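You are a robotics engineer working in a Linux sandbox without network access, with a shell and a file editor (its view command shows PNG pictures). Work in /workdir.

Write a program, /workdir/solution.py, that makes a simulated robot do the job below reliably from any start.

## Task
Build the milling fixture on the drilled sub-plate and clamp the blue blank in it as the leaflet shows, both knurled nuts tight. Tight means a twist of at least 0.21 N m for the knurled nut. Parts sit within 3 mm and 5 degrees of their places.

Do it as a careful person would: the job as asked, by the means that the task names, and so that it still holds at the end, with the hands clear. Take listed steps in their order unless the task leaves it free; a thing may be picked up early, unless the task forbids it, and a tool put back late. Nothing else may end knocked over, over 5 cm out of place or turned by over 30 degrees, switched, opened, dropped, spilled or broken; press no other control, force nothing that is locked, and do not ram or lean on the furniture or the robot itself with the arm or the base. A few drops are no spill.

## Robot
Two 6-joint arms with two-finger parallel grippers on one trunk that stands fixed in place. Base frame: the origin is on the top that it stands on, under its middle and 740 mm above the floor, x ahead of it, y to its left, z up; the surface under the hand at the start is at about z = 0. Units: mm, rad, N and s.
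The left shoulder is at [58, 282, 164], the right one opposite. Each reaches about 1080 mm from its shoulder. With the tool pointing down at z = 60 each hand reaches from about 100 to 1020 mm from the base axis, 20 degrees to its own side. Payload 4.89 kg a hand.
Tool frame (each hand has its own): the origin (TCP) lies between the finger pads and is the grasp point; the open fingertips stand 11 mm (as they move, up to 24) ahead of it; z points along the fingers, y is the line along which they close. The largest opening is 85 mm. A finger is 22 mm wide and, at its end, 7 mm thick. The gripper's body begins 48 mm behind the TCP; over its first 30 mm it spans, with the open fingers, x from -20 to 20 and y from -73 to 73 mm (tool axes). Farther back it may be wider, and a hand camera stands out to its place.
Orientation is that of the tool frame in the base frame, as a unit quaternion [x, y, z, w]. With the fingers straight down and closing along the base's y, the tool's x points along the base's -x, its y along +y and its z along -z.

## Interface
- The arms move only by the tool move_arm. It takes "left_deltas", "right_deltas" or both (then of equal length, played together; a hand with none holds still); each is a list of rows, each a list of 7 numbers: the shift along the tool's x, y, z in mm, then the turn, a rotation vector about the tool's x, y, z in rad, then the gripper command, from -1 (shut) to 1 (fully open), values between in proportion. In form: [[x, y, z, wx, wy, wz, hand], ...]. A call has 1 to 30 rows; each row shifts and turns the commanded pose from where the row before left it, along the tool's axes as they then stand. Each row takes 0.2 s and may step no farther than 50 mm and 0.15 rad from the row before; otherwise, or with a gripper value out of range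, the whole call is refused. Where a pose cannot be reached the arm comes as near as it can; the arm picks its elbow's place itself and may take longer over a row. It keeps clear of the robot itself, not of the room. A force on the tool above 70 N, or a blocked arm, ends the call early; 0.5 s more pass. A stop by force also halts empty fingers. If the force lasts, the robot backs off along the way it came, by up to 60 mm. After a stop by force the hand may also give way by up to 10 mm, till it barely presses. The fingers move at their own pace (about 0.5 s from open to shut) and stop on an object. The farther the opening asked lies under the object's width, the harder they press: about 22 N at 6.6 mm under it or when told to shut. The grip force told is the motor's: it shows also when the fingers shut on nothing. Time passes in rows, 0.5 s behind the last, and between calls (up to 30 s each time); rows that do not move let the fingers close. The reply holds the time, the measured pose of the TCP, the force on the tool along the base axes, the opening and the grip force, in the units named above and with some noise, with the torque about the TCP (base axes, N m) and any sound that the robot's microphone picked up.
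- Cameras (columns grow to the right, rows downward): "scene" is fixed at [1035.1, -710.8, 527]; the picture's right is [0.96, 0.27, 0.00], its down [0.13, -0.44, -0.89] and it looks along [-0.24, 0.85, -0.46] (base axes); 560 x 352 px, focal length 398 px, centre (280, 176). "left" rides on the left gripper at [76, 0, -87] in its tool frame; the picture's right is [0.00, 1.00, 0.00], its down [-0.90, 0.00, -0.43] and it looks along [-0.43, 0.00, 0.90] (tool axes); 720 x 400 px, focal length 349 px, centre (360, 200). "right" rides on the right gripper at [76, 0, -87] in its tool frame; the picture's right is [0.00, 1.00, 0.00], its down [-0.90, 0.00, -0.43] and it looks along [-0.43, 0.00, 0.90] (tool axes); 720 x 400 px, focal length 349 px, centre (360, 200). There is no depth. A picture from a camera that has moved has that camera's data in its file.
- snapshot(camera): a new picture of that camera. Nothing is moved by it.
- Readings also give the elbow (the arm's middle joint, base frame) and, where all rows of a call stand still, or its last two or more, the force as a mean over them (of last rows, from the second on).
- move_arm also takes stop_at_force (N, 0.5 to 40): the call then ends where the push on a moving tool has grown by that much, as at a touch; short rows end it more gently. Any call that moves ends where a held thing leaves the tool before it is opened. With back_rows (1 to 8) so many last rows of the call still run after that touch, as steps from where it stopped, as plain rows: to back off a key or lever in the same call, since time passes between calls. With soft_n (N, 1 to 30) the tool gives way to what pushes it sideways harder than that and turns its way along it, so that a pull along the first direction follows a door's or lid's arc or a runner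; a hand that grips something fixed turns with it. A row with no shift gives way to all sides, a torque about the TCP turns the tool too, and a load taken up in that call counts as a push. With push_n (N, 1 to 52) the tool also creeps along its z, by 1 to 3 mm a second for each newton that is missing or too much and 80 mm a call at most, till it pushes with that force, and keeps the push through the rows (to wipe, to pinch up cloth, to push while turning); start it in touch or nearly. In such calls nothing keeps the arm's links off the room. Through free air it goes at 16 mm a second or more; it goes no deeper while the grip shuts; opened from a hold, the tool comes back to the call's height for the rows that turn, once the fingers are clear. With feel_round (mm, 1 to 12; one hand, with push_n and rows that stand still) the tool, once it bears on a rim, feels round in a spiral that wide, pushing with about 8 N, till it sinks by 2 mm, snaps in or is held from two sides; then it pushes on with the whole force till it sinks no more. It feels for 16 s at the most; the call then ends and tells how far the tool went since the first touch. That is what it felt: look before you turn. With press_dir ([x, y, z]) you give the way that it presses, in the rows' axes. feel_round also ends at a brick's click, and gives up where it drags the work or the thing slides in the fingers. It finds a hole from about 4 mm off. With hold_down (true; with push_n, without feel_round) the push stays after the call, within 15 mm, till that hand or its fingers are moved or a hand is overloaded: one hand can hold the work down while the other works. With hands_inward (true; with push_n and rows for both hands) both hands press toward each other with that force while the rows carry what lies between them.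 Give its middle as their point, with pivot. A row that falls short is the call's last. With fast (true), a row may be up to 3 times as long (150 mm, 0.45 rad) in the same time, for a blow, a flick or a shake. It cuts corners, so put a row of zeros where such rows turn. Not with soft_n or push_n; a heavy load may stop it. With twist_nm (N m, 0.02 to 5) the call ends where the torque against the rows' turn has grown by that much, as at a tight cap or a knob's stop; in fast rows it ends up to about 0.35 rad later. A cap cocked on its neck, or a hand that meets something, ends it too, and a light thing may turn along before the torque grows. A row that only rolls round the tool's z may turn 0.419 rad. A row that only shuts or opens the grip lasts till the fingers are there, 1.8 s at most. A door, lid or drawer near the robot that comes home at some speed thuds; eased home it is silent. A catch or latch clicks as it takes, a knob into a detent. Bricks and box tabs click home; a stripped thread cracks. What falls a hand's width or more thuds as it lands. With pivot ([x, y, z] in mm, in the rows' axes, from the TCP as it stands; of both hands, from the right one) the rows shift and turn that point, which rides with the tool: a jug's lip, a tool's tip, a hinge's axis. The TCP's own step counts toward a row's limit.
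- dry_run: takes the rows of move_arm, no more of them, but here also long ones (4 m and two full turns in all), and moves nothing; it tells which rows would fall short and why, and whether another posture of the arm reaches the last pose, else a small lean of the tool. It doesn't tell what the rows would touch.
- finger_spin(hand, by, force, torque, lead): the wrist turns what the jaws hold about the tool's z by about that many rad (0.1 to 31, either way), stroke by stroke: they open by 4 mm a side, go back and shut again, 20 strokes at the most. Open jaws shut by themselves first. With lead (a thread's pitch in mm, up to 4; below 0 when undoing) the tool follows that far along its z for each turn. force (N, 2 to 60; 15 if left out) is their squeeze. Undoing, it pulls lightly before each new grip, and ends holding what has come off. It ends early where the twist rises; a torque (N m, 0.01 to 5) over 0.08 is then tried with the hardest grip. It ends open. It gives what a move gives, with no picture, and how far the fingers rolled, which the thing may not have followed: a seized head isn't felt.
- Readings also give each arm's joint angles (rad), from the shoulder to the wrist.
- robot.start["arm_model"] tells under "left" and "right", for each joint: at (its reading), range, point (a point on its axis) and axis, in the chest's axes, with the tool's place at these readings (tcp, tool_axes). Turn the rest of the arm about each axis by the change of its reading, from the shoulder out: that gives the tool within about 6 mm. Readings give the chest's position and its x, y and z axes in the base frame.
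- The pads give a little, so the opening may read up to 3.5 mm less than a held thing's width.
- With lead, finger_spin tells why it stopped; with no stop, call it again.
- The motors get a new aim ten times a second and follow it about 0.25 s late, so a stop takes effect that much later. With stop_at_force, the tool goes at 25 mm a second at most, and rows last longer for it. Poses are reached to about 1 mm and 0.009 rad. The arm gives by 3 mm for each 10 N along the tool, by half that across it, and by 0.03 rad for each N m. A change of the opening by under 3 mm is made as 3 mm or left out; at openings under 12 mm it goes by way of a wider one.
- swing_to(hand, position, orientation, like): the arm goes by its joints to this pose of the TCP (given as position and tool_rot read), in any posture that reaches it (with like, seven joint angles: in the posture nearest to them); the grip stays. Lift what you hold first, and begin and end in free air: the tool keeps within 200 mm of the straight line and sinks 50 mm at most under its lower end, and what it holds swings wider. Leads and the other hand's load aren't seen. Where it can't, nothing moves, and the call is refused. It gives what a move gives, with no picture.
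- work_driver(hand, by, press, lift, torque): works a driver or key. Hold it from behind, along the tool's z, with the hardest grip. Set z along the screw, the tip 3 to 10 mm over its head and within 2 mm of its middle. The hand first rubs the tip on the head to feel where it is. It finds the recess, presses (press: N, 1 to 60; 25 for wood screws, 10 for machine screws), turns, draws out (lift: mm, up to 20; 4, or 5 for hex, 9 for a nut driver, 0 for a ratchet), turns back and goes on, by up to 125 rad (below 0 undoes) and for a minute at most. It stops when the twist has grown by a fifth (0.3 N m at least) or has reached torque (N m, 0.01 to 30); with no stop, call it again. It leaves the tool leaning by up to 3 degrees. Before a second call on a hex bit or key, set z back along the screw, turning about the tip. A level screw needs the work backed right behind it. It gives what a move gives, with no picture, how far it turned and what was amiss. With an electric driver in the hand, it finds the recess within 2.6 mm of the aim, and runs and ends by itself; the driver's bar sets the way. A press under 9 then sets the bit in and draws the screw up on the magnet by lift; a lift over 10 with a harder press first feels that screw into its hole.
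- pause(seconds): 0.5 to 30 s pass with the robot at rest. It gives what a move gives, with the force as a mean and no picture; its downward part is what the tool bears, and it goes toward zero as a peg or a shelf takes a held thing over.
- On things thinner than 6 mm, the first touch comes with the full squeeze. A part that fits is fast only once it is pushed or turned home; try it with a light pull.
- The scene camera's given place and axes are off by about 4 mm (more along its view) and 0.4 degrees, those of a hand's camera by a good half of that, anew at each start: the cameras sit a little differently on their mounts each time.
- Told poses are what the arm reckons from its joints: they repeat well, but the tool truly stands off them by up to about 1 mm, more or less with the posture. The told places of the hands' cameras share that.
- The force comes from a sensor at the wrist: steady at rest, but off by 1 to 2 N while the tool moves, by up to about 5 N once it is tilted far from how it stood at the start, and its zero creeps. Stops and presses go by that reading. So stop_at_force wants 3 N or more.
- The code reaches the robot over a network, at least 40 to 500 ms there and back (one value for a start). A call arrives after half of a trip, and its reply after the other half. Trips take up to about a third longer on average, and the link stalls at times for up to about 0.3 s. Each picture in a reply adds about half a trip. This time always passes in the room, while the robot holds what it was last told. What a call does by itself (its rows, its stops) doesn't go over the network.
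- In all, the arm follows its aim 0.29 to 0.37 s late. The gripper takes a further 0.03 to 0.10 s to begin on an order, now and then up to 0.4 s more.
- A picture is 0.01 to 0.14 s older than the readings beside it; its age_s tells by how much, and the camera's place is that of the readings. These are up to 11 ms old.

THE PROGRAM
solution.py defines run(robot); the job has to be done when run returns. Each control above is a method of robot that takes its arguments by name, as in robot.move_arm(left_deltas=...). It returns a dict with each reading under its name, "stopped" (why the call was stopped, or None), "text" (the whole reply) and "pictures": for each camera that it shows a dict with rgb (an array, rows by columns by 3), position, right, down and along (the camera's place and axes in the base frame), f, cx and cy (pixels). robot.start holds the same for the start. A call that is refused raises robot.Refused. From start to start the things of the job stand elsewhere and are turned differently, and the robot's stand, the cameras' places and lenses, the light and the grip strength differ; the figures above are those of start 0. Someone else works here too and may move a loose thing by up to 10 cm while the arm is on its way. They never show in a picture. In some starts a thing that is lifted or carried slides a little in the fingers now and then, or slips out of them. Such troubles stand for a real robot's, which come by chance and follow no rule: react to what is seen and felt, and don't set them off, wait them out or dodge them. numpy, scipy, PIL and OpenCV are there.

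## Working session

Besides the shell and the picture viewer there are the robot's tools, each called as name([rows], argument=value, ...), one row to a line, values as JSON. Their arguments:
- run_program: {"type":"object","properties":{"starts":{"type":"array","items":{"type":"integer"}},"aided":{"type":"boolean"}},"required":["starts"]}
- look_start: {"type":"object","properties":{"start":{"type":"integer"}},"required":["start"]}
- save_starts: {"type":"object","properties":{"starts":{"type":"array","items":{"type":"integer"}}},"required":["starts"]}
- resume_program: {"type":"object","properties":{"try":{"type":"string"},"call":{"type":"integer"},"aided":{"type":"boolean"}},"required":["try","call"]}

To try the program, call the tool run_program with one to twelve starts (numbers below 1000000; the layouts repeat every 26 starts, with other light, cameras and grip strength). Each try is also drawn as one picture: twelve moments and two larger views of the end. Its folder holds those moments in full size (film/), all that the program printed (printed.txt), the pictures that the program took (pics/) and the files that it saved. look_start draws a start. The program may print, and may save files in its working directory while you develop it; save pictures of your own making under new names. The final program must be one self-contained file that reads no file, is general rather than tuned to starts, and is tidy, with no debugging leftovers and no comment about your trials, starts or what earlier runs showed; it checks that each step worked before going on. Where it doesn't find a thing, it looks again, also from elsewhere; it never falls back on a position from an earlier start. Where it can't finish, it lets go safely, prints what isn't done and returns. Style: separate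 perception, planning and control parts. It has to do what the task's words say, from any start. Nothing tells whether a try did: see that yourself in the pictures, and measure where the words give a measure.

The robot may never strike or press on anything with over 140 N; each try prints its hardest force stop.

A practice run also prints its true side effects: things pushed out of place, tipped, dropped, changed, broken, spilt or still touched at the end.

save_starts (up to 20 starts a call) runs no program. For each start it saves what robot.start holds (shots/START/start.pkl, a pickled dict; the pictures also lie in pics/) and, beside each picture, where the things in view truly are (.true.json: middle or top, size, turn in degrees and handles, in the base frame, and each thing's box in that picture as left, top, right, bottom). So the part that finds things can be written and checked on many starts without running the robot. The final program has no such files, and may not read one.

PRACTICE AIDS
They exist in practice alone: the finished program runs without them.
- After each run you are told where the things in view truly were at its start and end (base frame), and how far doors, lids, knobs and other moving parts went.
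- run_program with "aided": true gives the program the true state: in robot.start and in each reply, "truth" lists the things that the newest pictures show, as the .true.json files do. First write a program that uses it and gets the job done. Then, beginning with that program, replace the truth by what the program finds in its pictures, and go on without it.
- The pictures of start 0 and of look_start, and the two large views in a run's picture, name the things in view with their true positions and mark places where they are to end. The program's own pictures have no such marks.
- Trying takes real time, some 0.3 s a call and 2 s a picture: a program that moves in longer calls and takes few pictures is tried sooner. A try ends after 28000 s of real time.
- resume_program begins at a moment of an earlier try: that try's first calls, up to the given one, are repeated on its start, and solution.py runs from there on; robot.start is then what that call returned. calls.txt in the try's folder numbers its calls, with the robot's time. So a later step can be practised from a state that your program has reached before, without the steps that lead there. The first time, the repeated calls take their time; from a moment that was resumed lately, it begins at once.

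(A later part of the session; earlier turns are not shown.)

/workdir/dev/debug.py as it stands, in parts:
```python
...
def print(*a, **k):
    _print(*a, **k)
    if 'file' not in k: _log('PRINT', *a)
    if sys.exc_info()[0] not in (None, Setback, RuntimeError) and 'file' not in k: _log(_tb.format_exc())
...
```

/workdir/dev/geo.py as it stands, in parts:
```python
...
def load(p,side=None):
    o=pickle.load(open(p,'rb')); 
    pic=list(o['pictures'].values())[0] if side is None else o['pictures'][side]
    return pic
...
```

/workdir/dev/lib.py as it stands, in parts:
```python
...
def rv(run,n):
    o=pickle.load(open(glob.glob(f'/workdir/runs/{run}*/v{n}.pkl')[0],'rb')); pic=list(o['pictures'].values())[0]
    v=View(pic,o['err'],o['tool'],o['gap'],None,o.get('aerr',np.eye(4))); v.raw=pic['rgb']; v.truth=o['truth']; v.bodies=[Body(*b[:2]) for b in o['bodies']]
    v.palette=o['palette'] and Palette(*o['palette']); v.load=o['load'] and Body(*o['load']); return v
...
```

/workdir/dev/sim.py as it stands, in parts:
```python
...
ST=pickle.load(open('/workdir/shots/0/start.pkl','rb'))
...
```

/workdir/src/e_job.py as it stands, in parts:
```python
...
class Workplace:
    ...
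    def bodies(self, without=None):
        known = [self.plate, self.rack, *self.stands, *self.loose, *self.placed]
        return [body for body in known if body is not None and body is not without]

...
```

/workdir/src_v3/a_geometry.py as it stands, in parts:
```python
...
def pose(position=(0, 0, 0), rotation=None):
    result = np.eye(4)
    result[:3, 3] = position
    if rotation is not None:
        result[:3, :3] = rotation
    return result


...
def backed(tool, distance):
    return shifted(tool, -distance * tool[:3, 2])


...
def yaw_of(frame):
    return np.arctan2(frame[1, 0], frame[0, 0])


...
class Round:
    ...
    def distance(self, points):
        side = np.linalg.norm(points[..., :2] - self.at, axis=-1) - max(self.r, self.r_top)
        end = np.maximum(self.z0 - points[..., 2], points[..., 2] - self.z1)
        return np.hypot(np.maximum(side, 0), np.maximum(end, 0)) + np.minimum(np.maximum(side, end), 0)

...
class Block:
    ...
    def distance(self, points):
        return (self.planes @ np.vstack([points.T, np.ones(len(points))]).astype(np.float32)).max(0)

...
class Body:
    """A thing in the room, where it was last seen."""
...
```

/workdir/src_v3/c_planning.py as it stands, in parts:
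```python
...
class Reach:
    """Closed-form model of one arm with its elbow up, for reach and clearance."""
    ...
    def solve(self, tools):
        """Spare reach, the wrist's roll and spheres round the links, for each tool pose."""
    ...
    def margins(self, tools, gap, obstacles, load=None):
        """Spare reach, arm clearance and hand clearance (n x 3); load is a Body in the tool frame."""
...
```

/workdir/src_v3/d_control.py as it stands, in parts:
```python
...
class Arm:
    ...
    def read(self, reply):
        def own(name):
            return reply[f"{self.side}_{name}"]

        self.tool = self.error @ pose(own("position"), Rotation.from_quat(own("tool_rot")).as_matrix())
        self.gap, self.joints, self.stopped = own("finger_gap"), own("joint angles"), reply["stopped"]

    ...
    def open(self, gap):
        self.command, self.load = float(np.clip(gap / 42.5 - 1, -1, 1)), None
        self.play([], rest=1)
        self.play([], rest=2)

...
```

```bash
cd /workdir; ls runs/036_start186 2>&1 | head -5; tail -3 runs/036_start186/log.txt 2>/dev/null | cut -c1-200; grep -B7 -A4 "!! .*no clear way" runs/036_start190/log.txt | cut -c1-220 | head -16; echo; grep -B9 -A12 "!! .*missed the pin" runs/036_start185/log.txt | grep -v -E "find_strays|inspect" | cut -c1-200 | head -16; echo; grep -B7 -A12 "!! .*met something" runs/036_start189/log.txt | grep -v -E "find_strays|inspect" | cut -c1-200 | head -14
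```

```text
ls: cannot access 'runs/036_start186': No such file or directory
[181 338]       move_arm {'stop_at_force': 4.0} [525.8, 217.4, 264.8] f [-1.3, -0.8, 0.6] tq [0.09, -0.1, 0.09] gap 50.4
[195 365] > slide_once  stand[215.5 107.5  -0. ]y-180.0t0.0 [215.5 -95.   -0. ]y-180.0t0.0
[202 383]       move_arm {'stop_at_force': 4.0} [271.3, 106.9, 264.9] f [-0.1, -0.5, 2.5] tq [0.11, -0.18, -0.04] gap 50.4
[215 405] > grasp  post[ 816.3 -211.1   18. ]y89.9t0.0 M(carry left c11.7 w20 lean -53>-52 tip[-7.5  0.  18.2] to [835.9 238.1  24. ]y75.0t0.0 slide2)
[220 414]    locate v35 post [ 816.3 -211.1   18. ]y74.9t0.0 (..) 6.00 0.00 => ([ 815.6 -211.9   18. ]y74.9t0.0 0.61) TRUTH [815.0, -212.0, 34.0] y-180.0 t0 z[6.0, 61.0] 
[223 421]       move_arm {'stop_at_force': 6.0} [818.3, -201.2, 50.9] f [-0.8, -0.7, 1.5] tq [0.21, -0.1, -0.01] gap 27.6
[227 427] > put  left [835.9 238.1  24. ]y75.0t0.0
[227 427] !! put no clear way for the left arm
[227 427] PRINT Trying again: no clear way for the left arm.
[227 427] > let_go  left
[227 427] > set_aside  left
[227 427] !! set_aside no clear way for the left arm
[230 439] > search  [ 818.9 -200.     0. ]
[236 448]    find_strays => ([ 825.7 -212.8   24. ]) v36 
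[236 448] > inspect  [ 825.7 -212.8   24. ]
[239 452]    find_strays => ([ 825.3 -218.    24. ]) v37 

[190 352]    identify => ([ 810.2 -155.4   26. ]y100.3t90.0 0.73) (v36 v37 v38)pin mid[ 808.6 -147.    26. ]TRUTH [810.0, -147.0, 26.0] y-170.0 t90 z[15.0, 37.0] 6.2s
[190 352]    plan => M(carry left c14.1 w10 lean 38>-52 tip[ 3.5  0.  15. ] to [833.5  85.5  24. ]y135.0t0.0 slide2)  2.4s
[190 352] > slide_once  stand[573.2   8.8  -0. ]y-17.5t0.0 [573.2 -95.   -0. ]y-17.5t0.0
[196 378]       move_arm {'stop_at_force': 4.0} [520.7, 25.3, 264.3] f [-0.3, 0.3, -0.1] tq [-0.04, -0.02, 0.01] gap 50.4
[209 401] > slide_once  stand[211.  106.6  -0. ]y-180.0t0.0 [211. -95.  -0.]y-180.0t0.0
[214 417]       move_arm {'stop_at_force': 4.0} [266.5, 106.6, 264.8] f [0.4, 0.3, 0.0] tq [-0.03, 0.04, 0.06] gap 50.4
[227 439] > grasp  pin[ 810.2 -155.4   26. ]y100.3t90.0 M(carry left c14.1 w10 lean 38>-52 tip[ 3.5  0.  15. ] to [833.5  85.5  24. ]y135.0t0.0 slide2)
[231 447]    locate v41 pin [ 810.2 -155.4   26. ]y100.3t90.0 (..) 6.00 0.07 => ([ 809.9 -153.4   26. ]y99.1t90.0 0.61) TRUTH [810.0, -147.0, 26.0] y-170.0 t90 z[15.0, 37.0] 
[234 454]       move_arm {'stop_at_force': 6.0} [805.1, -124.6, 49.3] f [-1.1, 1.0, 0.1] tq [-0.1, -0.09, 0.08] gap 17.9
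[237 458] !! grasp the fingers missed the pin
[237 458] PRINT Trying again: the fingers missed the pin.
[237 458] > let_go  left
[240 463] > search  [ 808.6 -145.6   26. ]
[254 487]    identify => ([ 824.7 -165.9   25.8]y126.4t90.0 0.69) (v43 v44 v45)pin mid[ 819.6 -159.1   25.8]TRUTH [821.0, -159.0, 26.0] y-143.0 t90 z[15.0, 37.0] 3.8s
[254 487]    plan => M(carry right c17.9 w10 lean -38>52 tip[ 3.5  0.  15. ] to [ 813.3 -124.4   18. ]y-135.1t0.0 slide1)  26.7s
[254 487] > slide_once  stand[568.4 -97.5  -0. ]y-17.4t0.0 [573.2   8.8  -0. ]y-17.5t0.0

[165 311] > slide_once  stand[618.4 -11.6  -0.1]y-2.0t0.0 [618.4 -95.   -0.1]y-2.0t0.0
[171 330]       move_arm {'stop_at_force': 4.0} [563.4, -10.1, 264.7] f [0.2, 1.0, 1.4] tq [-0.14, 0.12, -0.03] gap 49.7
[184 349] > slide_once  stand[210.4  96.3  -0. ]y-180.0t0.0 [210.4 -95.   -0. ]y-180.0t0.0
[191 365]       move_arm {'stop_at_force': 4.0} [265.2, 95.6, 264.7] f [-0.4, -0.4, -0.3] tq [0.04, -0.03, -0.04] gap 50.0
[204 387] > grasp  button[ 926.  -139.6    8. ]y-69.6t90.0 M(carry left c14.8 w16 lean -45>45 tip[1.4 0.  5.3] to [849.7  52.8  24. ]y135.0t0.0 slide2)
[209 397]    locate v38 button [ 926.  -139.6    8. ]y-69.6t90.0 (..) 6.00 0.07 => ([ 926.8 -140.1    8. ]y108.4t90.0 0.75) TRUTH [927.0, -140.0, 8.0] y-162.0 t90 z[-3.0, 19.0] 
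[212 404]       move_arm {'stop_at_force': 6.0} [920.5, -119.2, 30.1] f [-1.4, 0.7, -0.2] tq [-0.07, -0.13, 0.11] gap 24.1 the left forearm leant on something, up to 16 N
[212 404] !! grasp the fingers met something on their way to the button
[212 404] PRINT Trying again: the fingers met something on their way to the button.
[212 404] > let_go  left
[213 407]       move_arm {} [908.2, -81.2, 66.0] f [-1.2, 0.1, 0.5] tq [0.05, -0.1, 0.1] gap 24.1 the left forearm leant on something, up to 16 N
[213 407] > search  [ 926.6 -139.6    8. ]
[227 425]    identify => ([ 926.4 -140.     8. ]y-70.9t90.0 0.86) (v40 v41 v42)button mid[ 926.3 -139.5    8. ]TRUTH [927.0, -140.0, 8.0] y-162.0 t90 z[-3.0, 19.0] 3.7s
[227 425]    plan => M(carry left c11.1 w16 lean 37>-52 tip[0.4 0.  6.3] to [849.7  52.8  24. ]y75.0t0.0)  1.6s
```

```bash
cd /workdir && export OMP_NUM_THREADS=1; grep -o -E "^.*(leant|rammed|struck|bump|knock)[^;]*" runs/02[4-9]*/log.txt runs/03*/log.txt | sed 's/move_arm//; s/ f \[.*gap/ gap/; s/runs.//; s/.log.txt//; s/  */ /g' | cut -c1-170; echo; grep -c "no clear way" runs/02[4-9]*/log.txt runs/03*/log.txt | grep -v ":0"; sed -n '/^\[236 448/,/^\[330/p' runs/036_start190/log.txt | grep -E "identify|plan|> put|> shove" | cut -c1-200 | head; grep -B3 "^\[17[0-9] .*slide_once" runs/036_start190/log.txt | cut -c1-200
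```

```text
026_start133:[235 446] {'stop_at_force': 6.0} [835.0, -13.4, 54.0] gap 24.4 the left upper arm leant on something, up to 14 N
026_start133:[236 448] {} [834.1, -13.5, 52.4] gap 24.4 the left upper arm leant on something, up to 16 N
026_start133:[237 449] {} [834.2, -13.2, 52.6] gap 16.0 the left upper arm leant on something, up to 16 N
026_start133:[238 450] {} [834.2, -13.2, 52.6] gap 16.0 the left upper arm leant on something, up to 11 N
026_start133:[239 452] {} [833.6, -12.4, 74.6] gap 16.0 the left upper arm leant on something, up to 11 N
026_start133:[311 577] {} [848.3, 144.0, 116.7] gap 18.0 the left upper arm leant on something, up to 74 N stops so far: 1 stopped in row 16 (left hand): the arm was bloc
026_start133:[312 580] {} [856.7, 181.5, 156.5] gap 18.0 the left upper arm leant on something, up to 20 N stops so far: 1
026_start133:[313 586] {} [854.7, 164.8, 148.7] gap 18.0 the left upper arm leant on something, up to 77 N stops so far: 2 stopped in row 11 (left hand): the arm was bloc
026_start133:[314 588] {} [863.8, 201.8, 191.4] gap 18.0 the left upper arm leant on something, up to 47 N stops so far: 2
026_start133:[315 593] {} [858.6, 177.6, 168.2] gap 18.0 the left upper arm leant on something, up to 76 N stops so far: 3 stopped in row 7 (left hand): the arm was block
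026_start133:[316 596] {} [867.2, 211.8, 212.9] gap 18.0 the left upper arm leant on something, up to 58 N stops so far: 3
026_start133:[317 601] {} [862.0, 195.4, 200.6] gap 18.0 the left upper arm leant on something, up to 81 N stops so far: 4 stopped in row 7 (left hand): the arm was block
026_start133:[318 604] {} [861.9, 214.6, 245.8] gap 18.0 the left upper arm leant on something, up to 78 N stops so far: 5 stopped in row 6 (left hand): the arm was block
026_start133:[319 608] {} [857.0, 192.2, 214.7] gap 18.0 the left upper arm leant on something, up to 79 N stops so far: 6 stopped in row 6 (left hand): the arm was block
026_start133:[320 611] {} [855.8, 214.5, 259.1] gap 18.0 the left upper arm leant on something, up to 84 N stops so far: 7 stopped in row 6 (left hand): the arm was block
026_start133:[321 617] {} [856.0, 180.0, 192.8] gap 18.0 the left upper arm leant on something, up to 78 N stops so far: 8 stopped in row 11 (left hand): the arm was bloc
026_start133:[322 620] {} [857.2, 207.2, 241.7] gap 18.0 the left upper arm leant on something, up to 79 N stops so far: 9 stopped in row 7 (left hand): the arm was block
026_start133:[323 627] {} [860.8, 154.4, 143.3] gap 18.0 the left upper arm leant on something, up to 81 N stops so far: 10 stopped in row 16 (left hand): the arm was blo
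026_start133:[324 630] {} [870.5, 186.6, 189.5] gap 18.0 the left upper arm leant on something, up to 49 N stops so far: 10
026_start133:[325 634] {} [864.9, 176.1, 180.5] gap 18.0 the left upper arm leant on something, up to 81 N stops so far: 11 stopped in row 3 (left hand): the arm was bloc
026_start133:[326 637] {} [865.2, 199.9, 227.5] gap 18.0 the left upper arm leant on something, up to 82 N stops so far: 12 stopped in row 6 (left hand): the arm was bloc
026_start133:[327 644] {} [861.7, 165.7, 162.8] gap 18.0 the left upper arm leant on something, up to 75 N stops so far: 13 stopped in row 15 (left hand): the arm was blo
026_start133:[328 647] {} [864.2, 194.6, 216.7] gap 18.0 the left upper arm leant on something, up to 81 N stops so far: 14 stopped in row 8 (left hand): the arm was bloc
026_start133:[329 655] {} [863.3, 142.1, 117.3] gap 18.0 the left upper arm leant on something, up to 72 N stops so far: 15 stopped in row 18 (left hand): the arm was blo
026_start133:[330 657] {} [873.5, 173.2, 163.8] gap 18.0 the left upper arm leant on something, up to 44 N stops so far: 15
026_start133:[331 665] {} [865.2, 157.4, 143.8] gap 18.0 the left upper arm leant on something, up to 72 N stops so far: 16 stopped in row 15 (left hand): the arm was blo
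026_start133:[332 668] {} [870.2, 190.9, 205.9] gap 18.0 the left upper arm leant on something, up to 72 N stops so far: 17 stopped in row 9 (left hand): the arm was bloc
026_start133:[333 674] {} [864.0, 169.2, 165.3] gap 18.0 the left upper arm leant on something, up to 79 N stops so far: 18 stopped in row 9 (left hand): the arm was bloc
026_start133:[334 677] {} [867.0, 200.0, 215.2] gap 18.0 the left upper arm leant on something, up to 82 N stops so far: 19 stopped in row 7 (left hand): the arm was bloc
026_start133:[335 684] {} [863.2, 158.9, 142.0] gap 18.0 the left upper arm leant on something, up to 76 N stops so far: 20 stopped in row 16 (left hand): the arm was blo
026_start133:[336 687] {} [867.5, 191.9, 197.6] gap 18.0 the left upper arm leant on something, up to 77 N stops so far: 21 stopped in row 8 (left hand): the arm was bloc
026_start133:[337 689] {} [867.0, 191.4, 242.2] gap 18.0 the left upper arm leant on something, up to 59 N stops so far: 21
026_start133:[338 695] {} [862.4, 173.3, 187.4] gap 18.0 the left upper arm leant on something, up to 75 N stops so far: 22 stopped in row 11 (left hand): the arm was blo
026_start133:[339 697] {} [863.3, 193.0, 227.6] gap 18.0 the left upper arm leant on something, up to 81 N stops so far: 23 stopped in row 5 (left hand): the arm was bloc
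026_start133:[340 703] {} [869.0, 152.1, 116.0] gap 18.0 the left upper arm leant on something, up to 83 N stops so far: 24 stopped in row 14 (left hand): the arm was blo
026_start133:[341 705] {} [866.6, 161.1, 146.7] gap 18.0 the left upper arm leant on something, up to 74 N stops so far: 25 stopped in row 4 (left hand): the arm was bloc
026_start133:[342 713] {} [867.9, 140.9, 97.5] gap 18.0 the left upper arm leant on something, up to 38 N stops so far: 25
026_start133:[344 715] {} [863.4, 126.3, 76.5] gap 18.0 the left upper arm leant on something, up to 36 N stops so far: 25
026_start133:[345 716] {} [863.8, 126.5, 75.4] gap 18.0 the left upper arm leant on something, up to 33 N stops so far: 25
026_start133:[346 717] {} [863.0, 127.4, 76.1] gap 18.0 the left upper arm leant on something, up to 38 N stops so far: 25
026_start133:[347 721] {'stop_at_force': 6.0} [857.5, 110.6, 53.4] gap 18.0 the left upper arm leant on something, up to 45 N stops so far: 25
026_start133:[348 722] {} [857.0, 108.9, 51.7] gap 18.0 the left upper arm leant on something, up to 46 N stops so far: 25
026_start133:[349 723] {} [857.5, 110.0, 51.8] gap 18.0 the left upper arm leant on something, up to 45 N stops so far: 25
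026_start133:[350 724] {} [857.2, 109.9, 51.9] gap 0.0 the left upper arm leant on something, up to 43 N stops so far: 25
026_start133:[351 725] {} [857.2, 109.8, 51.9] gap 0.0 the left upper arm leant on something, up to 43 N stops so far: 25
026_start133:[352 726] {} [857.2, 110.1, 51.0] gap 12.0 the left upper arm leant on something, up to 43 N stops so far: 25
026_start133:[353 727] {} [857.2, 110.1, 51.0] gap 12.0 the left upper arm leant on something, up to 40 N stops so far: 25
026_start133:[354 730] {} [868.0, 141.1, 93.8] gap 12.0 the left upper arm leant on something, up to 40 N stops so far: 25
026_start133:[355 732] {} [850.3, 135.1, 272.3] gap 12.0 the left upper arm leant on something, up to 31 N stops so far: 25
026_start133:[546 1132] {} [980.6, 106.7, 95.8] gap 28.0 the left upper arm leant on something, up to 62 N stops so far: 25
026_start133:[547 1133] {} [981.0, 107.4, 95.6] gap 70.0 the left upper arm leant on something, up to 54 N stops so far: 25
026_start133:[548 1134] {} [981.0, 107.5, 95.2] gap 70.0 the left upper arm leant on something, up to 47 N stops so far: 25
026_start133:[550 1136] {} [983.0, 105.1, 100.3] gap 70.0 the left upper arm leant on something, up to 79 N stops so far: 26 stopped in row 3 (left hand): the arm was blo
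026_start133:[568 1180] {} [980.7, 106.6, 91.2] gap 70.0 the left upper arm leant on something, up to 4 N stops so far: 26
026_start133:[570 1182] {} [991.8, 99.4, 71.3] gap 70.0 the left upper arm leant on something, up to 46 N stops so far: 26
026_start133:[571 1183] {} [990.6, 99.7, 68.5] gap 70.0 the left upper arm leant on something, up to 38 N stops so far: 26
026_start133:[572 1184] {} [989.9, 98.9, 68.5] gap 70.0 the left upper arm leant on something, up to 21 N stops so far: 26
026_start133:[573 1187] {} [990.1, 95.1, 70.5] gap 70.0 the left upper arm leant on something, up to 102 N stops so far: 27 stopped in row 4 (left hand): the arm was bloc
026_start133:[574 1190] {} [968.2, 112.3, 118.4] gap 70.0 the left upper arm leant on something, up to 69 N stops so far: 27
026_start133:[593 1229] {} [989.0, 101.2, 95.2] gap 70.0 the left upper arm leant on something, up to 79 N stops so far: 28 stopped in row 5 (left hand): the arm was bloc
026_start133:[594 1231] {} [966.8, 118.5, 142.8] gap 70.0 the left upper arm leant on something, up to 26 N stops so far: 28
026_start133:[606 1252] {} [913.8, 86.2, 152.8] gap 84.8 the left upper arm leant on something, up to 5 N stops so far: 28
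026_start133:[613 1270] {} [990.0, 100.0, 80.0] gap 70.0 the left upper arm leant on something, up to 75 N stops so far: 29 stopped in row 5 (left hand): the arm was bloc
026_start133:[614 1272] {} [968.6, 117.5, 127.0] gap 70.0 the left upper arm leant on something, up to 49 N stops so far: 29
026_start133:[633 1312] {} [991.5, 98.3, 77.2] gap 70.0 the left upper arm leant on something, up to 76 N stops so far: 30 stopped in row 5 (left hand): the arm was block
026_start133:[634 1315] {} [969.4, 115.5, 126.4] gap 70.0 the left upper arm leant on something, up to 20 N stops so far: 30
026_start133:[653 1354] {} [991.4, 99.0, 79.8] gap 70.0 the left upper arm leant on something, up to 69 N stops so far: 31 stopped in row 5 (left hand): the arm was block
026_start133:[654 1356] {} [969.3, 116.4, 126.8] gap 70.0 the left upper arm leant on something, up to 58 N stops so far: 31
026_start133:[663 1370] {} [962.5, 119.1, 171.4] gap 84.8 the left upper arm leant on something, up to 6 N stops so far: 31
026_start133:[666 1377] {} [914.4, 85.6, 153.9] gap 84.8 the left upper arm leant on something, up to 5 N stops so far: 31
026_start133:[673 1395] {} [990.8, 99.3, 69.6] gap 70.0 the left upper arm leant on something, up to 20 N stops so far: 31
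026_start133:[674 1397] {} [1001.9, 89.6, 49.6] gap 70.0 the left upper arm leant on something, up to 4 N stops so far: 31
026_start133:[676 1400] {} [1002.1, 90.2, 42.4] gap 70.4 the left upper arm leant on something, up to 4 N stops so far: 31
034_start178:[121 213] {'push_n': 10.0, 'feel_round': 4.0} [818.2, 53.3, 50.0] gap 16.0 the right tool went since the first touch: [0.6, 0.7, 0.1] the right upper arm lea
036_start189:[212 404] {'stop_at_force': 6.0} [920.5, -119.2, 30.1] gap 24.1 the left forearm leant on something, up to 16 N
036_start189:[213 407] {} [908.2, -81.2, 66.0] gap 24.1 the left forearm leant on something, up to 16 N

runs/024_start80/log.txt:6
runs/024_start81/log.txt:6
runs/036_start190/log.txt:3
[245 460]    identify => ([ 815.7 -211.9   17.9]y-0.0t0.0 0.82) (v37 v38 v39)post mid[ 815.7 -211.9   33.9]TRUTH [815.0, -212.0, 34.0] y173.0 t0 z[6.0, 61.0] 5.3s
[245 460]    plan => M(carry right c10.0 w20 lean 0>-0 tip[ 0.  0. 12.] to [ 816.3 -123.2   18. ]y14.9t0.0)  1.3s
[256 490] > put  right [ 816.3 -123.2   18. ]y14.9t0.0
[266 507]    plan => M(carry left c5.9 w20 lean -30>-30 tip[-5.7  0.  14. ] to [835.9 238.1  24. ]y60.0t0.0)  
[278 532] > put  left [835.9 238.1  24. ]y60.0t0.0
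[290 554]    plan => M(carry right c5.4 w20 lean -15>-15 tip[-3.1  0.  12.4] to [836.  -17.9  24. ]y-135.0t0.0)  
[302 579] > put  right [836.  -17.9  24. ]y-135.0t0.0
[313 601]    plan => M(drag left c3.7 w70 lean 30>30 tip[-2.2 -9.3 29.5] to [962.  138.3  -0. ]y94.8t0.0)  3.4s
[313 601] > shove  blank[1002.    38.3   -0. ]y79.8t0.0 M(drag left c3.7 w70 lean 30>30 tip[-2.2 -9.3 29.5] to [962.  138.3  -0. ]y94.8t0.0)
[170 309]       move_arm {'push_n': 10.0, 'feel_round': 4.0} [832.5, 82.4, 52.0] f [-0.3, 0.0, 1.9] tq [-0.06, 0.06, 0.03] gap 16.0 the right tool went since the first touch: [-0.9, -0.6, -11.0] stopp
[174 314]    locate v32 pin [835.9  86.1  24. ]y-120.0t0.0 (..) 4.00 0.00 => ([837.   86.7  24. ]y-120.0t0.0 0.69) TRUTH [835.0, 86.0, 32.0] y-15.0 t0 z[12.0, 52.0] 
[174 314]    plan => M(carry left c11.7 w20 lean -53>-52 tip[-7.5  0.  18.2] to [835.9 238.1  24. ]y75.0t0.0 slide2)  4.0s
[174 314] > slide_once  stand[581.5 212.   -0. ]y-5.8t0.0 [581.5 -95.   -0. ]y-5.8t0.0
```

```bash
cd /workdir && export OMP_NUM_THREADS=1; cat > /tmp/a.py <<'E'
exec(open('/workdir/dev/sim.py').read().split("if __name__")[0])
R=Reach(ST,'left')
for n in range(34,46):
    v=rv('036_start189',n); print(n,[(b.pose[:2,3].round(1).tolist(),round(np.degrees(yaw_of(b.pose)),1)) for b in v.bodies if b.kind=='stand'],[(t['centre'],t['yaw']) for t in v.truth if t['name']=='leaflet'])
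v=rv('036_start189',38); o=pickle.load(open('/workdir/runs/036_start189/v38.pkl','rb'))
stands=[b for b in v.bodies if b.kind=='stand']
for d in (0,20,30,40,48,55):
    T=backed(v.tool,-d); sp,roll,h,c,r=R.solve(T[None])
    D=np.array([s.distance(c[0],r,200.) for s in stands]); k=np.unravel_index(D.argmin(),D.shape)
    print(d,T[:3,3].round(),'spare',sp.round(),'min',D.min().round(1),k,c[0][k[1]].round(),r[k[1]],'forearm',D[:,15:26].min(0).round(), 'elbow',c[0][12].round())
E
python3 /tmp/a.py; grep -n "STAND_\|def stand\|\"stand\"" src/a_geometry.py; sed -n '/^\[209 397/,/^\[213/p' runs/036_start189/log.txt | cut -c1-160
```

```text
34 [([618.4, -11.6], np.float64(-2.0)), ([210.4, 96.3], np.float64(-180.0))] [([620.0, -17.0, 133.0], 88.0)]
35 [([618.4, -11.6], np.float64(-2.0)), ([210.4, 96.3], np.float64(-180.0))] [([620.0, -17.0, 133.0], 88.0)]
36 [([618.8, -94.7], np.float64(-2.1)), ([210.4, 96.3], np.float64(-180.0))] [([618.0, -99.0, 133.0], 88.0)]
37 [([614.8, -99.9], np.float64(-2.0)), ([209.6, -92.9], np.float64(179.9))] [([213.0, -80.0, 133.0], -90.0)]
38 [([614.8, -99.9], np.float64(-2.0)), ([210.1, -92.6], np.float64(-179.9))] [([618.0, -99.0, 133.0], 88.0)]
39 [([614.8, -99.9], np.float64(-2.0)), ([210.1, -92.6], np.float64(-179.9))] [([618.0, -99.0, 133.0], 88.0)]
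40 [([614.8, -99.9], np.float64(-2.0)), ([210.1, -92.6], np.float64(-179.9))] [([618.0, -99.0, 133.0], 88.0)]
41 [([614.8, -99.9], np.float64(-2.0)), ([210.1, -92.6], np.float64(-179.9))] [([618.0, -99.0, 133.0], 88.0)]
42 [([614.8, -99.9], np.float64(-2.0)), ([210.1, -92.6], np.float64(-179.9))] [([618.0, -99.0, 133.0], 88.0)]
43 [([614.8, -99.9], np.float64(-2.0)), ([210.1, -92.6], np.float64(-179.9))] [([618.0, -99.0, 133.0], 88.0)]
44 [([614.8, -99.9], np.float64(-2.0)), ([210.1, -92.6], np.float64(-179.9))] [([618.0, -99.0, 133.0], 88.0)]
45 [([614.8, -99.9], np.float64(-2.0)), ([210.1, -92.6], np.float64(-179.9))] [([618.0, -99.0, 133.0], 88.0)]
0 [905. -80.  65.] spare [55.] min 34.3 (np.int64(1), np.int64(7)) [331. 209. 292.] 77.0 forearm [178. 152. 130. 115. 109. 102.  96.  96. 110. 126. 142.] elbow [437. 304. 324.]
20 [910. -94.  51.] spare [46.] min 29.4 (np.int64(1), np.int64(7)) [335. 204. 275.] 77.0 forearm [164. 142. 119. 106. 100.  93.  86.  87. 102. 118. 133.] elbow [443. 297. 303.]
30 [ 912. -100.   44.] spare [41.] min 28.5 (np.int64(1), np.int64(7)) [336. 201. 266.] 77.0 forearm [159. 137. 114. 102.  95.  88.  81.  82.  98. 113. 129.] elbow [445. 293. 292.]
40 [ 915. -107.   37.] spare [36.] min 27.5 (np.int64(1), np.int64(7)) [337. 198. 257.] 77.0 forearm [155. 132. 109.  98.  90.  83.  75.  78.  94. 109. 125.] elbow [448. 290. 280.]
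48 [ 916. -112.   31.] spare [31.] min 26.7 (np.int64(1), np.int64(7)) [338. 196. 249.] 77.0 forearm [151. 129. 106.  94.  87.  79.  71.  75.  90. 106. 123.] elbow [450. 287. 270.]
55 [ 918. -117.   26.] spare [28.] min 27.5 (np.int64(1), np.int64(7)) [339. 195. 241.] 77.0 forearm [149. 125. 102.  91.  83.  76.  68.  71.  87. 103. 122.] elbow [452. 284. 260.]
226:STAND_TOP, STAND_FOOT, STAND_HEEL = np.array([(-55.5, 0.0, 264.5), (98.0, 0.0, 0.0), (-97.3, 0.0, 2.0)])
227:STAND_SIDE = np.array([0.0, 214.0, 0.0])
228:STAND_LINES = ([(edge - STAND_SIDE, edge + STAND_SIDE) for edge in (STAND_TOP, STAND_FOOT, STAND_HEEL)]
229:               + [(STAND_FOOT + side, end + side) for end in (STAND_TOP, STAND_HEEL)
230:                  for side in (STAND_SIDE, -STAND_SIDE)])
261:    "stand": Shape([Block(across([(98, 0), (-54.3, 265), (-56.7, 263.6), (95, 0)], 214), drawn=False),
263:                    Block(across([(90, 0), (-90, 0), (-40, 228)], 135), drawn=False)], lines=STAND_LINES, step=10),
[209 397]    locate v38 button [ 926.  -139.6    8. ]y-69.6t90.0 (..) 6.00 0.07 => ([ 926.8 -140.1    8. ]y108.4t90.0 0.75) TRUTH [927.0, -140.0, 8.0] y-162.0 t
[212 404]       move_arm {'stop_at_force': 6.0} [920.5, -119.2, 30.1] f [-1.4, 0.7, -0.2] tq [-0.07, -0.13, 0.11] gap 24.1 the left forearm leant on something, 
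[212 404] !! grasp the fingers met something on their way to the button
[212 404] PRINT Trying again: the fingers met something on their way to the button.
[212 404] > let_go  left
[213 407]       move_arm {} [908.2, -81.2, 66.0] f [-1.2, 0.1, 0.5] tq [0.05, -0.1, 0.1] gap 24.1 the left forearm leant on something, up to 16 N
```

```bash
cd /workdir && export OMP_NUM_THREADS=1; cat > /tmp/a.py <<'E'
exec(open('/workdir/dev/sim.py').read().split("if __name__")[0])
R=Reach(ST,'left')
v=rv('036_start189',38); print(v.tool.round(2))
T=pose((920.5,-119.2,30.1),v.tool[:3,:3]); sp,roll,h,c,r=R.solve(T[None])
print(sp,roll,R.fore_offset,R.upper_offset,R.hand_offset)
for i in range(15,len(r)):
    D=[b.distance(c[0,i:i+1],r[i],300.)[0] for b in v.bodies]; k=np.argmin(D); print(i,c[0,i].round(),r[i],v.bodies[k].kind,round(D[k],1),'table',round(c[0,i,2]-r[i],1))
print(R.margins([T],24.,[b for b in v.bodies if b.kind!='button']))
E
python3 /tmp/a.py; grep -n "^21[0-4] " runs/036_start189/calls.txt; ls runs/036_start189/film
```

```text
[[  0.24  -0.94   0.23 905.45]
 [ -0.67  -0.33  -0.67 -80.22]
 [  0.71   0.01  -0.71  64.88]
 [  0.     0.     0.     1.  ]]
[24.48] [2.36] 6.951872928132528 138.00926854934647 134.0109318361944
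15 [456. 296. 256.] 62.0 stand 147.5 table 194.4
16 [492. 285. 246.] 60.6 stand 124.1 table 185.3
17 [528. 275. 235.] 59.2 stand 100.8 table 176.1
18 [565. 264. 225.] 57.8 stand 90.1 table 167.0
19 [601. 253. 214.] 56.4 stand 82.1 table 157.8
20 [637. 243. 204.] 55.0 stand 74.2 table 148.7
21 [673. 232. 193.] 53.599999999999994 stand 66.2 table 139.6
22 [709. 221. 183.] 52.2 stand 72.3 table 130.4
23 [746. 211. 172.] 50.8 plate 69.0 table 121.3
24 [782. 200. 162.] 49.4 plate 39.2 table 112.1
25 [818. 189. 151.] 48.0 plate 18.1 table 103.0
26 [824. 210. 151.] 50.0 plate 14.5 table 101.0
27 [806. 148. 151.] 50.0 plate 36.0 table 101.0
28 [795. 110. 151.] 50.0 plate 64.5 table 101.0
29 [783.  71. 151.] 50.0 plate 44.0 table 101.0
30 [865.  43. 201.] 48.0 plate 71.5 table 153.1
31 [824.  55. 176.] 48.0 plate 47.2 table 128.0
32 [782.  67. 151.] 48.0 plate 44.6 table 103.0
33 [766.  72. 141.] 48.0 plate 50.8 table 93.0
[[24.48 14.48  5.14]]
210:210 399.3 s move_arm
211:211 400.7 s move_arm
212:212 404.1 s move_arm
213:213 406.7 s move_arm
214:214 411.9 s move_arm
00_0s.png
01_50s.png
02_101s.png
03_150s.png
04_234s.png
05_387s.png
06_601s.png
07_792s.png
08_985s.png
09_1162s.png
10_1489s.png
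11_1812s.png
```

View /workdir/runs/036_start189/film.png

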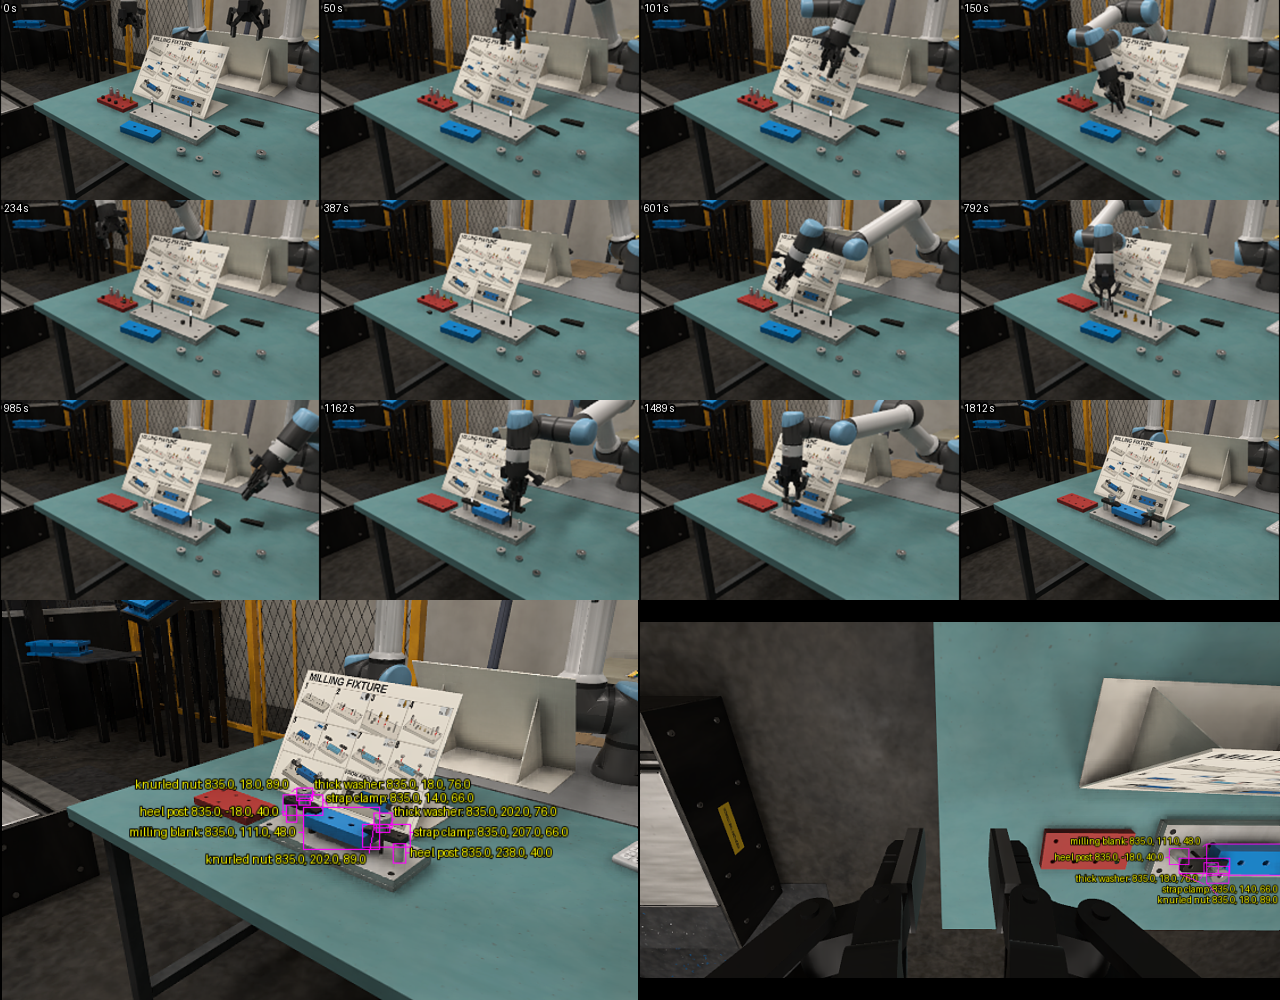

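```bash
cd /workdir && export OMP_NUM_THREADS=1; cat > /tmp/a.py <<'E'
exec(open('/workdir/dev/sim.py').read().split("if __name__")[0])
import re,os
RR={s:Reach(ST,s) for s in ('left','right')}; rows=[]
for lg in sorted(glob.glob('/workdir/runs/02[5-6]_*/log.txt')+glob.glob('/workdir/runs/03*/log.txt')):
    if 'start133' in lg or 'start178' in lg: continue
    txt=open(lg).read(); d=os.path.dirname(lg)
    for m in re.finditer(r'locate v(\d+) ',txt):
        o=pickle.load(open(f'{d}/v{m.group(1)}.pkl','rb')); side=list(o['pictures'])[0]; B=[Body(*b[:2]) for b in o['bodies']]
        T=np.array([o['tool'],backed(o['tool'],-55)]); sp,roll,h,c,r=RR[side].solve(T)
        D=np.array([b.distance(c,r,60.) for b in B if b.kind in('stand','plate')]).min((0,1)); rows.append(np.minimum(D,(c[...,2]-r).min(0)))
rows=np.sort(np.array(rows),0); print(len(rows))
for i in range(rows.shape[1]): print(i,r[i].round(),rows[[0,1,2,5,10,30],i].round().astype(int).tolist(),end=' | ')
E
python3 /tmp/a.py
```

```text
1585
0 50.0 [22, 35, 46, 49, 50, 61] | 1 50.0 [16, 26, 37, 39, 42, 50] | 2 50.0 [13, 17, 25, 31, 34, 39] | 3 50.0 [11, 13, 18, 21, 25, 30] | 4 50.0 [10, 10, 11, 15, 18, 24] | 5 50.0 [9, 9, 9, 11, 17, 25] | 6 50.0 [17, 19, 20, 22, 25, 29] | 7 77.0 [6, 8, 8, 9, 9, 11] | 8 77.0 [17, 18, 18, 21, 22, 25] | 9 77.0 [13, 23, 31, 34, 37, 41] | 10 77.0 [7, 13, 16, 29, 36, 44] | 11 60.0 [14, 27, 41, 58, 59, 62] | 12 66.0 [38, 42, 43, 47, 57, 66] | 13 66.0 [21, 22, 37, 47, 50, 61] | 14 66.0 [11, 16, 36, 40, 45, 60] | 15 62.0 [40, 46, 47, 56, 62, 74] | 16 61.0 [27, 28, 31, 37, 42, 57] | 17 59.0 [11, 13, 17, 25, 29, 39] | 18 58.0 [8, 10, 11, 14, 17, 25] | 19 56.0 [3, 4, 5, 8, 13, 19] | 20 55.0 [7, 9, 9, 12, 14, 20] | 21 54.0 [9, 9, 10, 14, 17, 27] | 22 52.0 [14, 15, 15, 19, 24, 38] | 23 51.0 [16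, 21, 22, 32, 37, 54] | 24 49.0 [26, 35, 36, 38, 48, 61] | 25 48.0 [15, 24, 35, 51, 54, 62] | 26 50.0 [11, 20, 21, 56, 57, 61] | 27 50.0 [32, 32, 33, 35, 43, 61] | 28 50.0 [29, 29, 32, 38, 43, 55] | 29 50.0 [22, 28, 30, 31, 32, 42] | 30 48.0 [32, 38, 42, 51, 60, 62] | 31 48.0 [23, 35, 36, 43, 55, 60] | 32 48.0 [20, 28, 29, 32, 33, 44] | 33 48.0 [11, 12, 13, 14, 19, 29] | 
```

```bash
cd /workdir && ls && wc -l src/*.py && cat build.sh
```

```text
build.sh
dev
pics
runs
shots
solution.py
solution_final_a.py
src
src_v1
src_v2a
src_v2b
src_v3
start0
tab.py
   341 src/a_geometry.py
   611 src/b_perception.py
   495 src/c_planning.py
   139 src/d_control.py
   573 src/e_job.py
  2159 total
#!/bin/bash
# build.sh [final | "chaos settings"]
cd /workdir; cat src/*.py > solution.py
[ "$1" = final ] || cat dev/debug.py >> solution.py
if [ -n "$1" ] && [ "$1" != final ]; then echo "$1" >> solution.py; cat dev/chaos.py >> solution.py; fi
python3 -c "import ast;ast.parse(open('solution.py').read())" && wc -l solution.py
```

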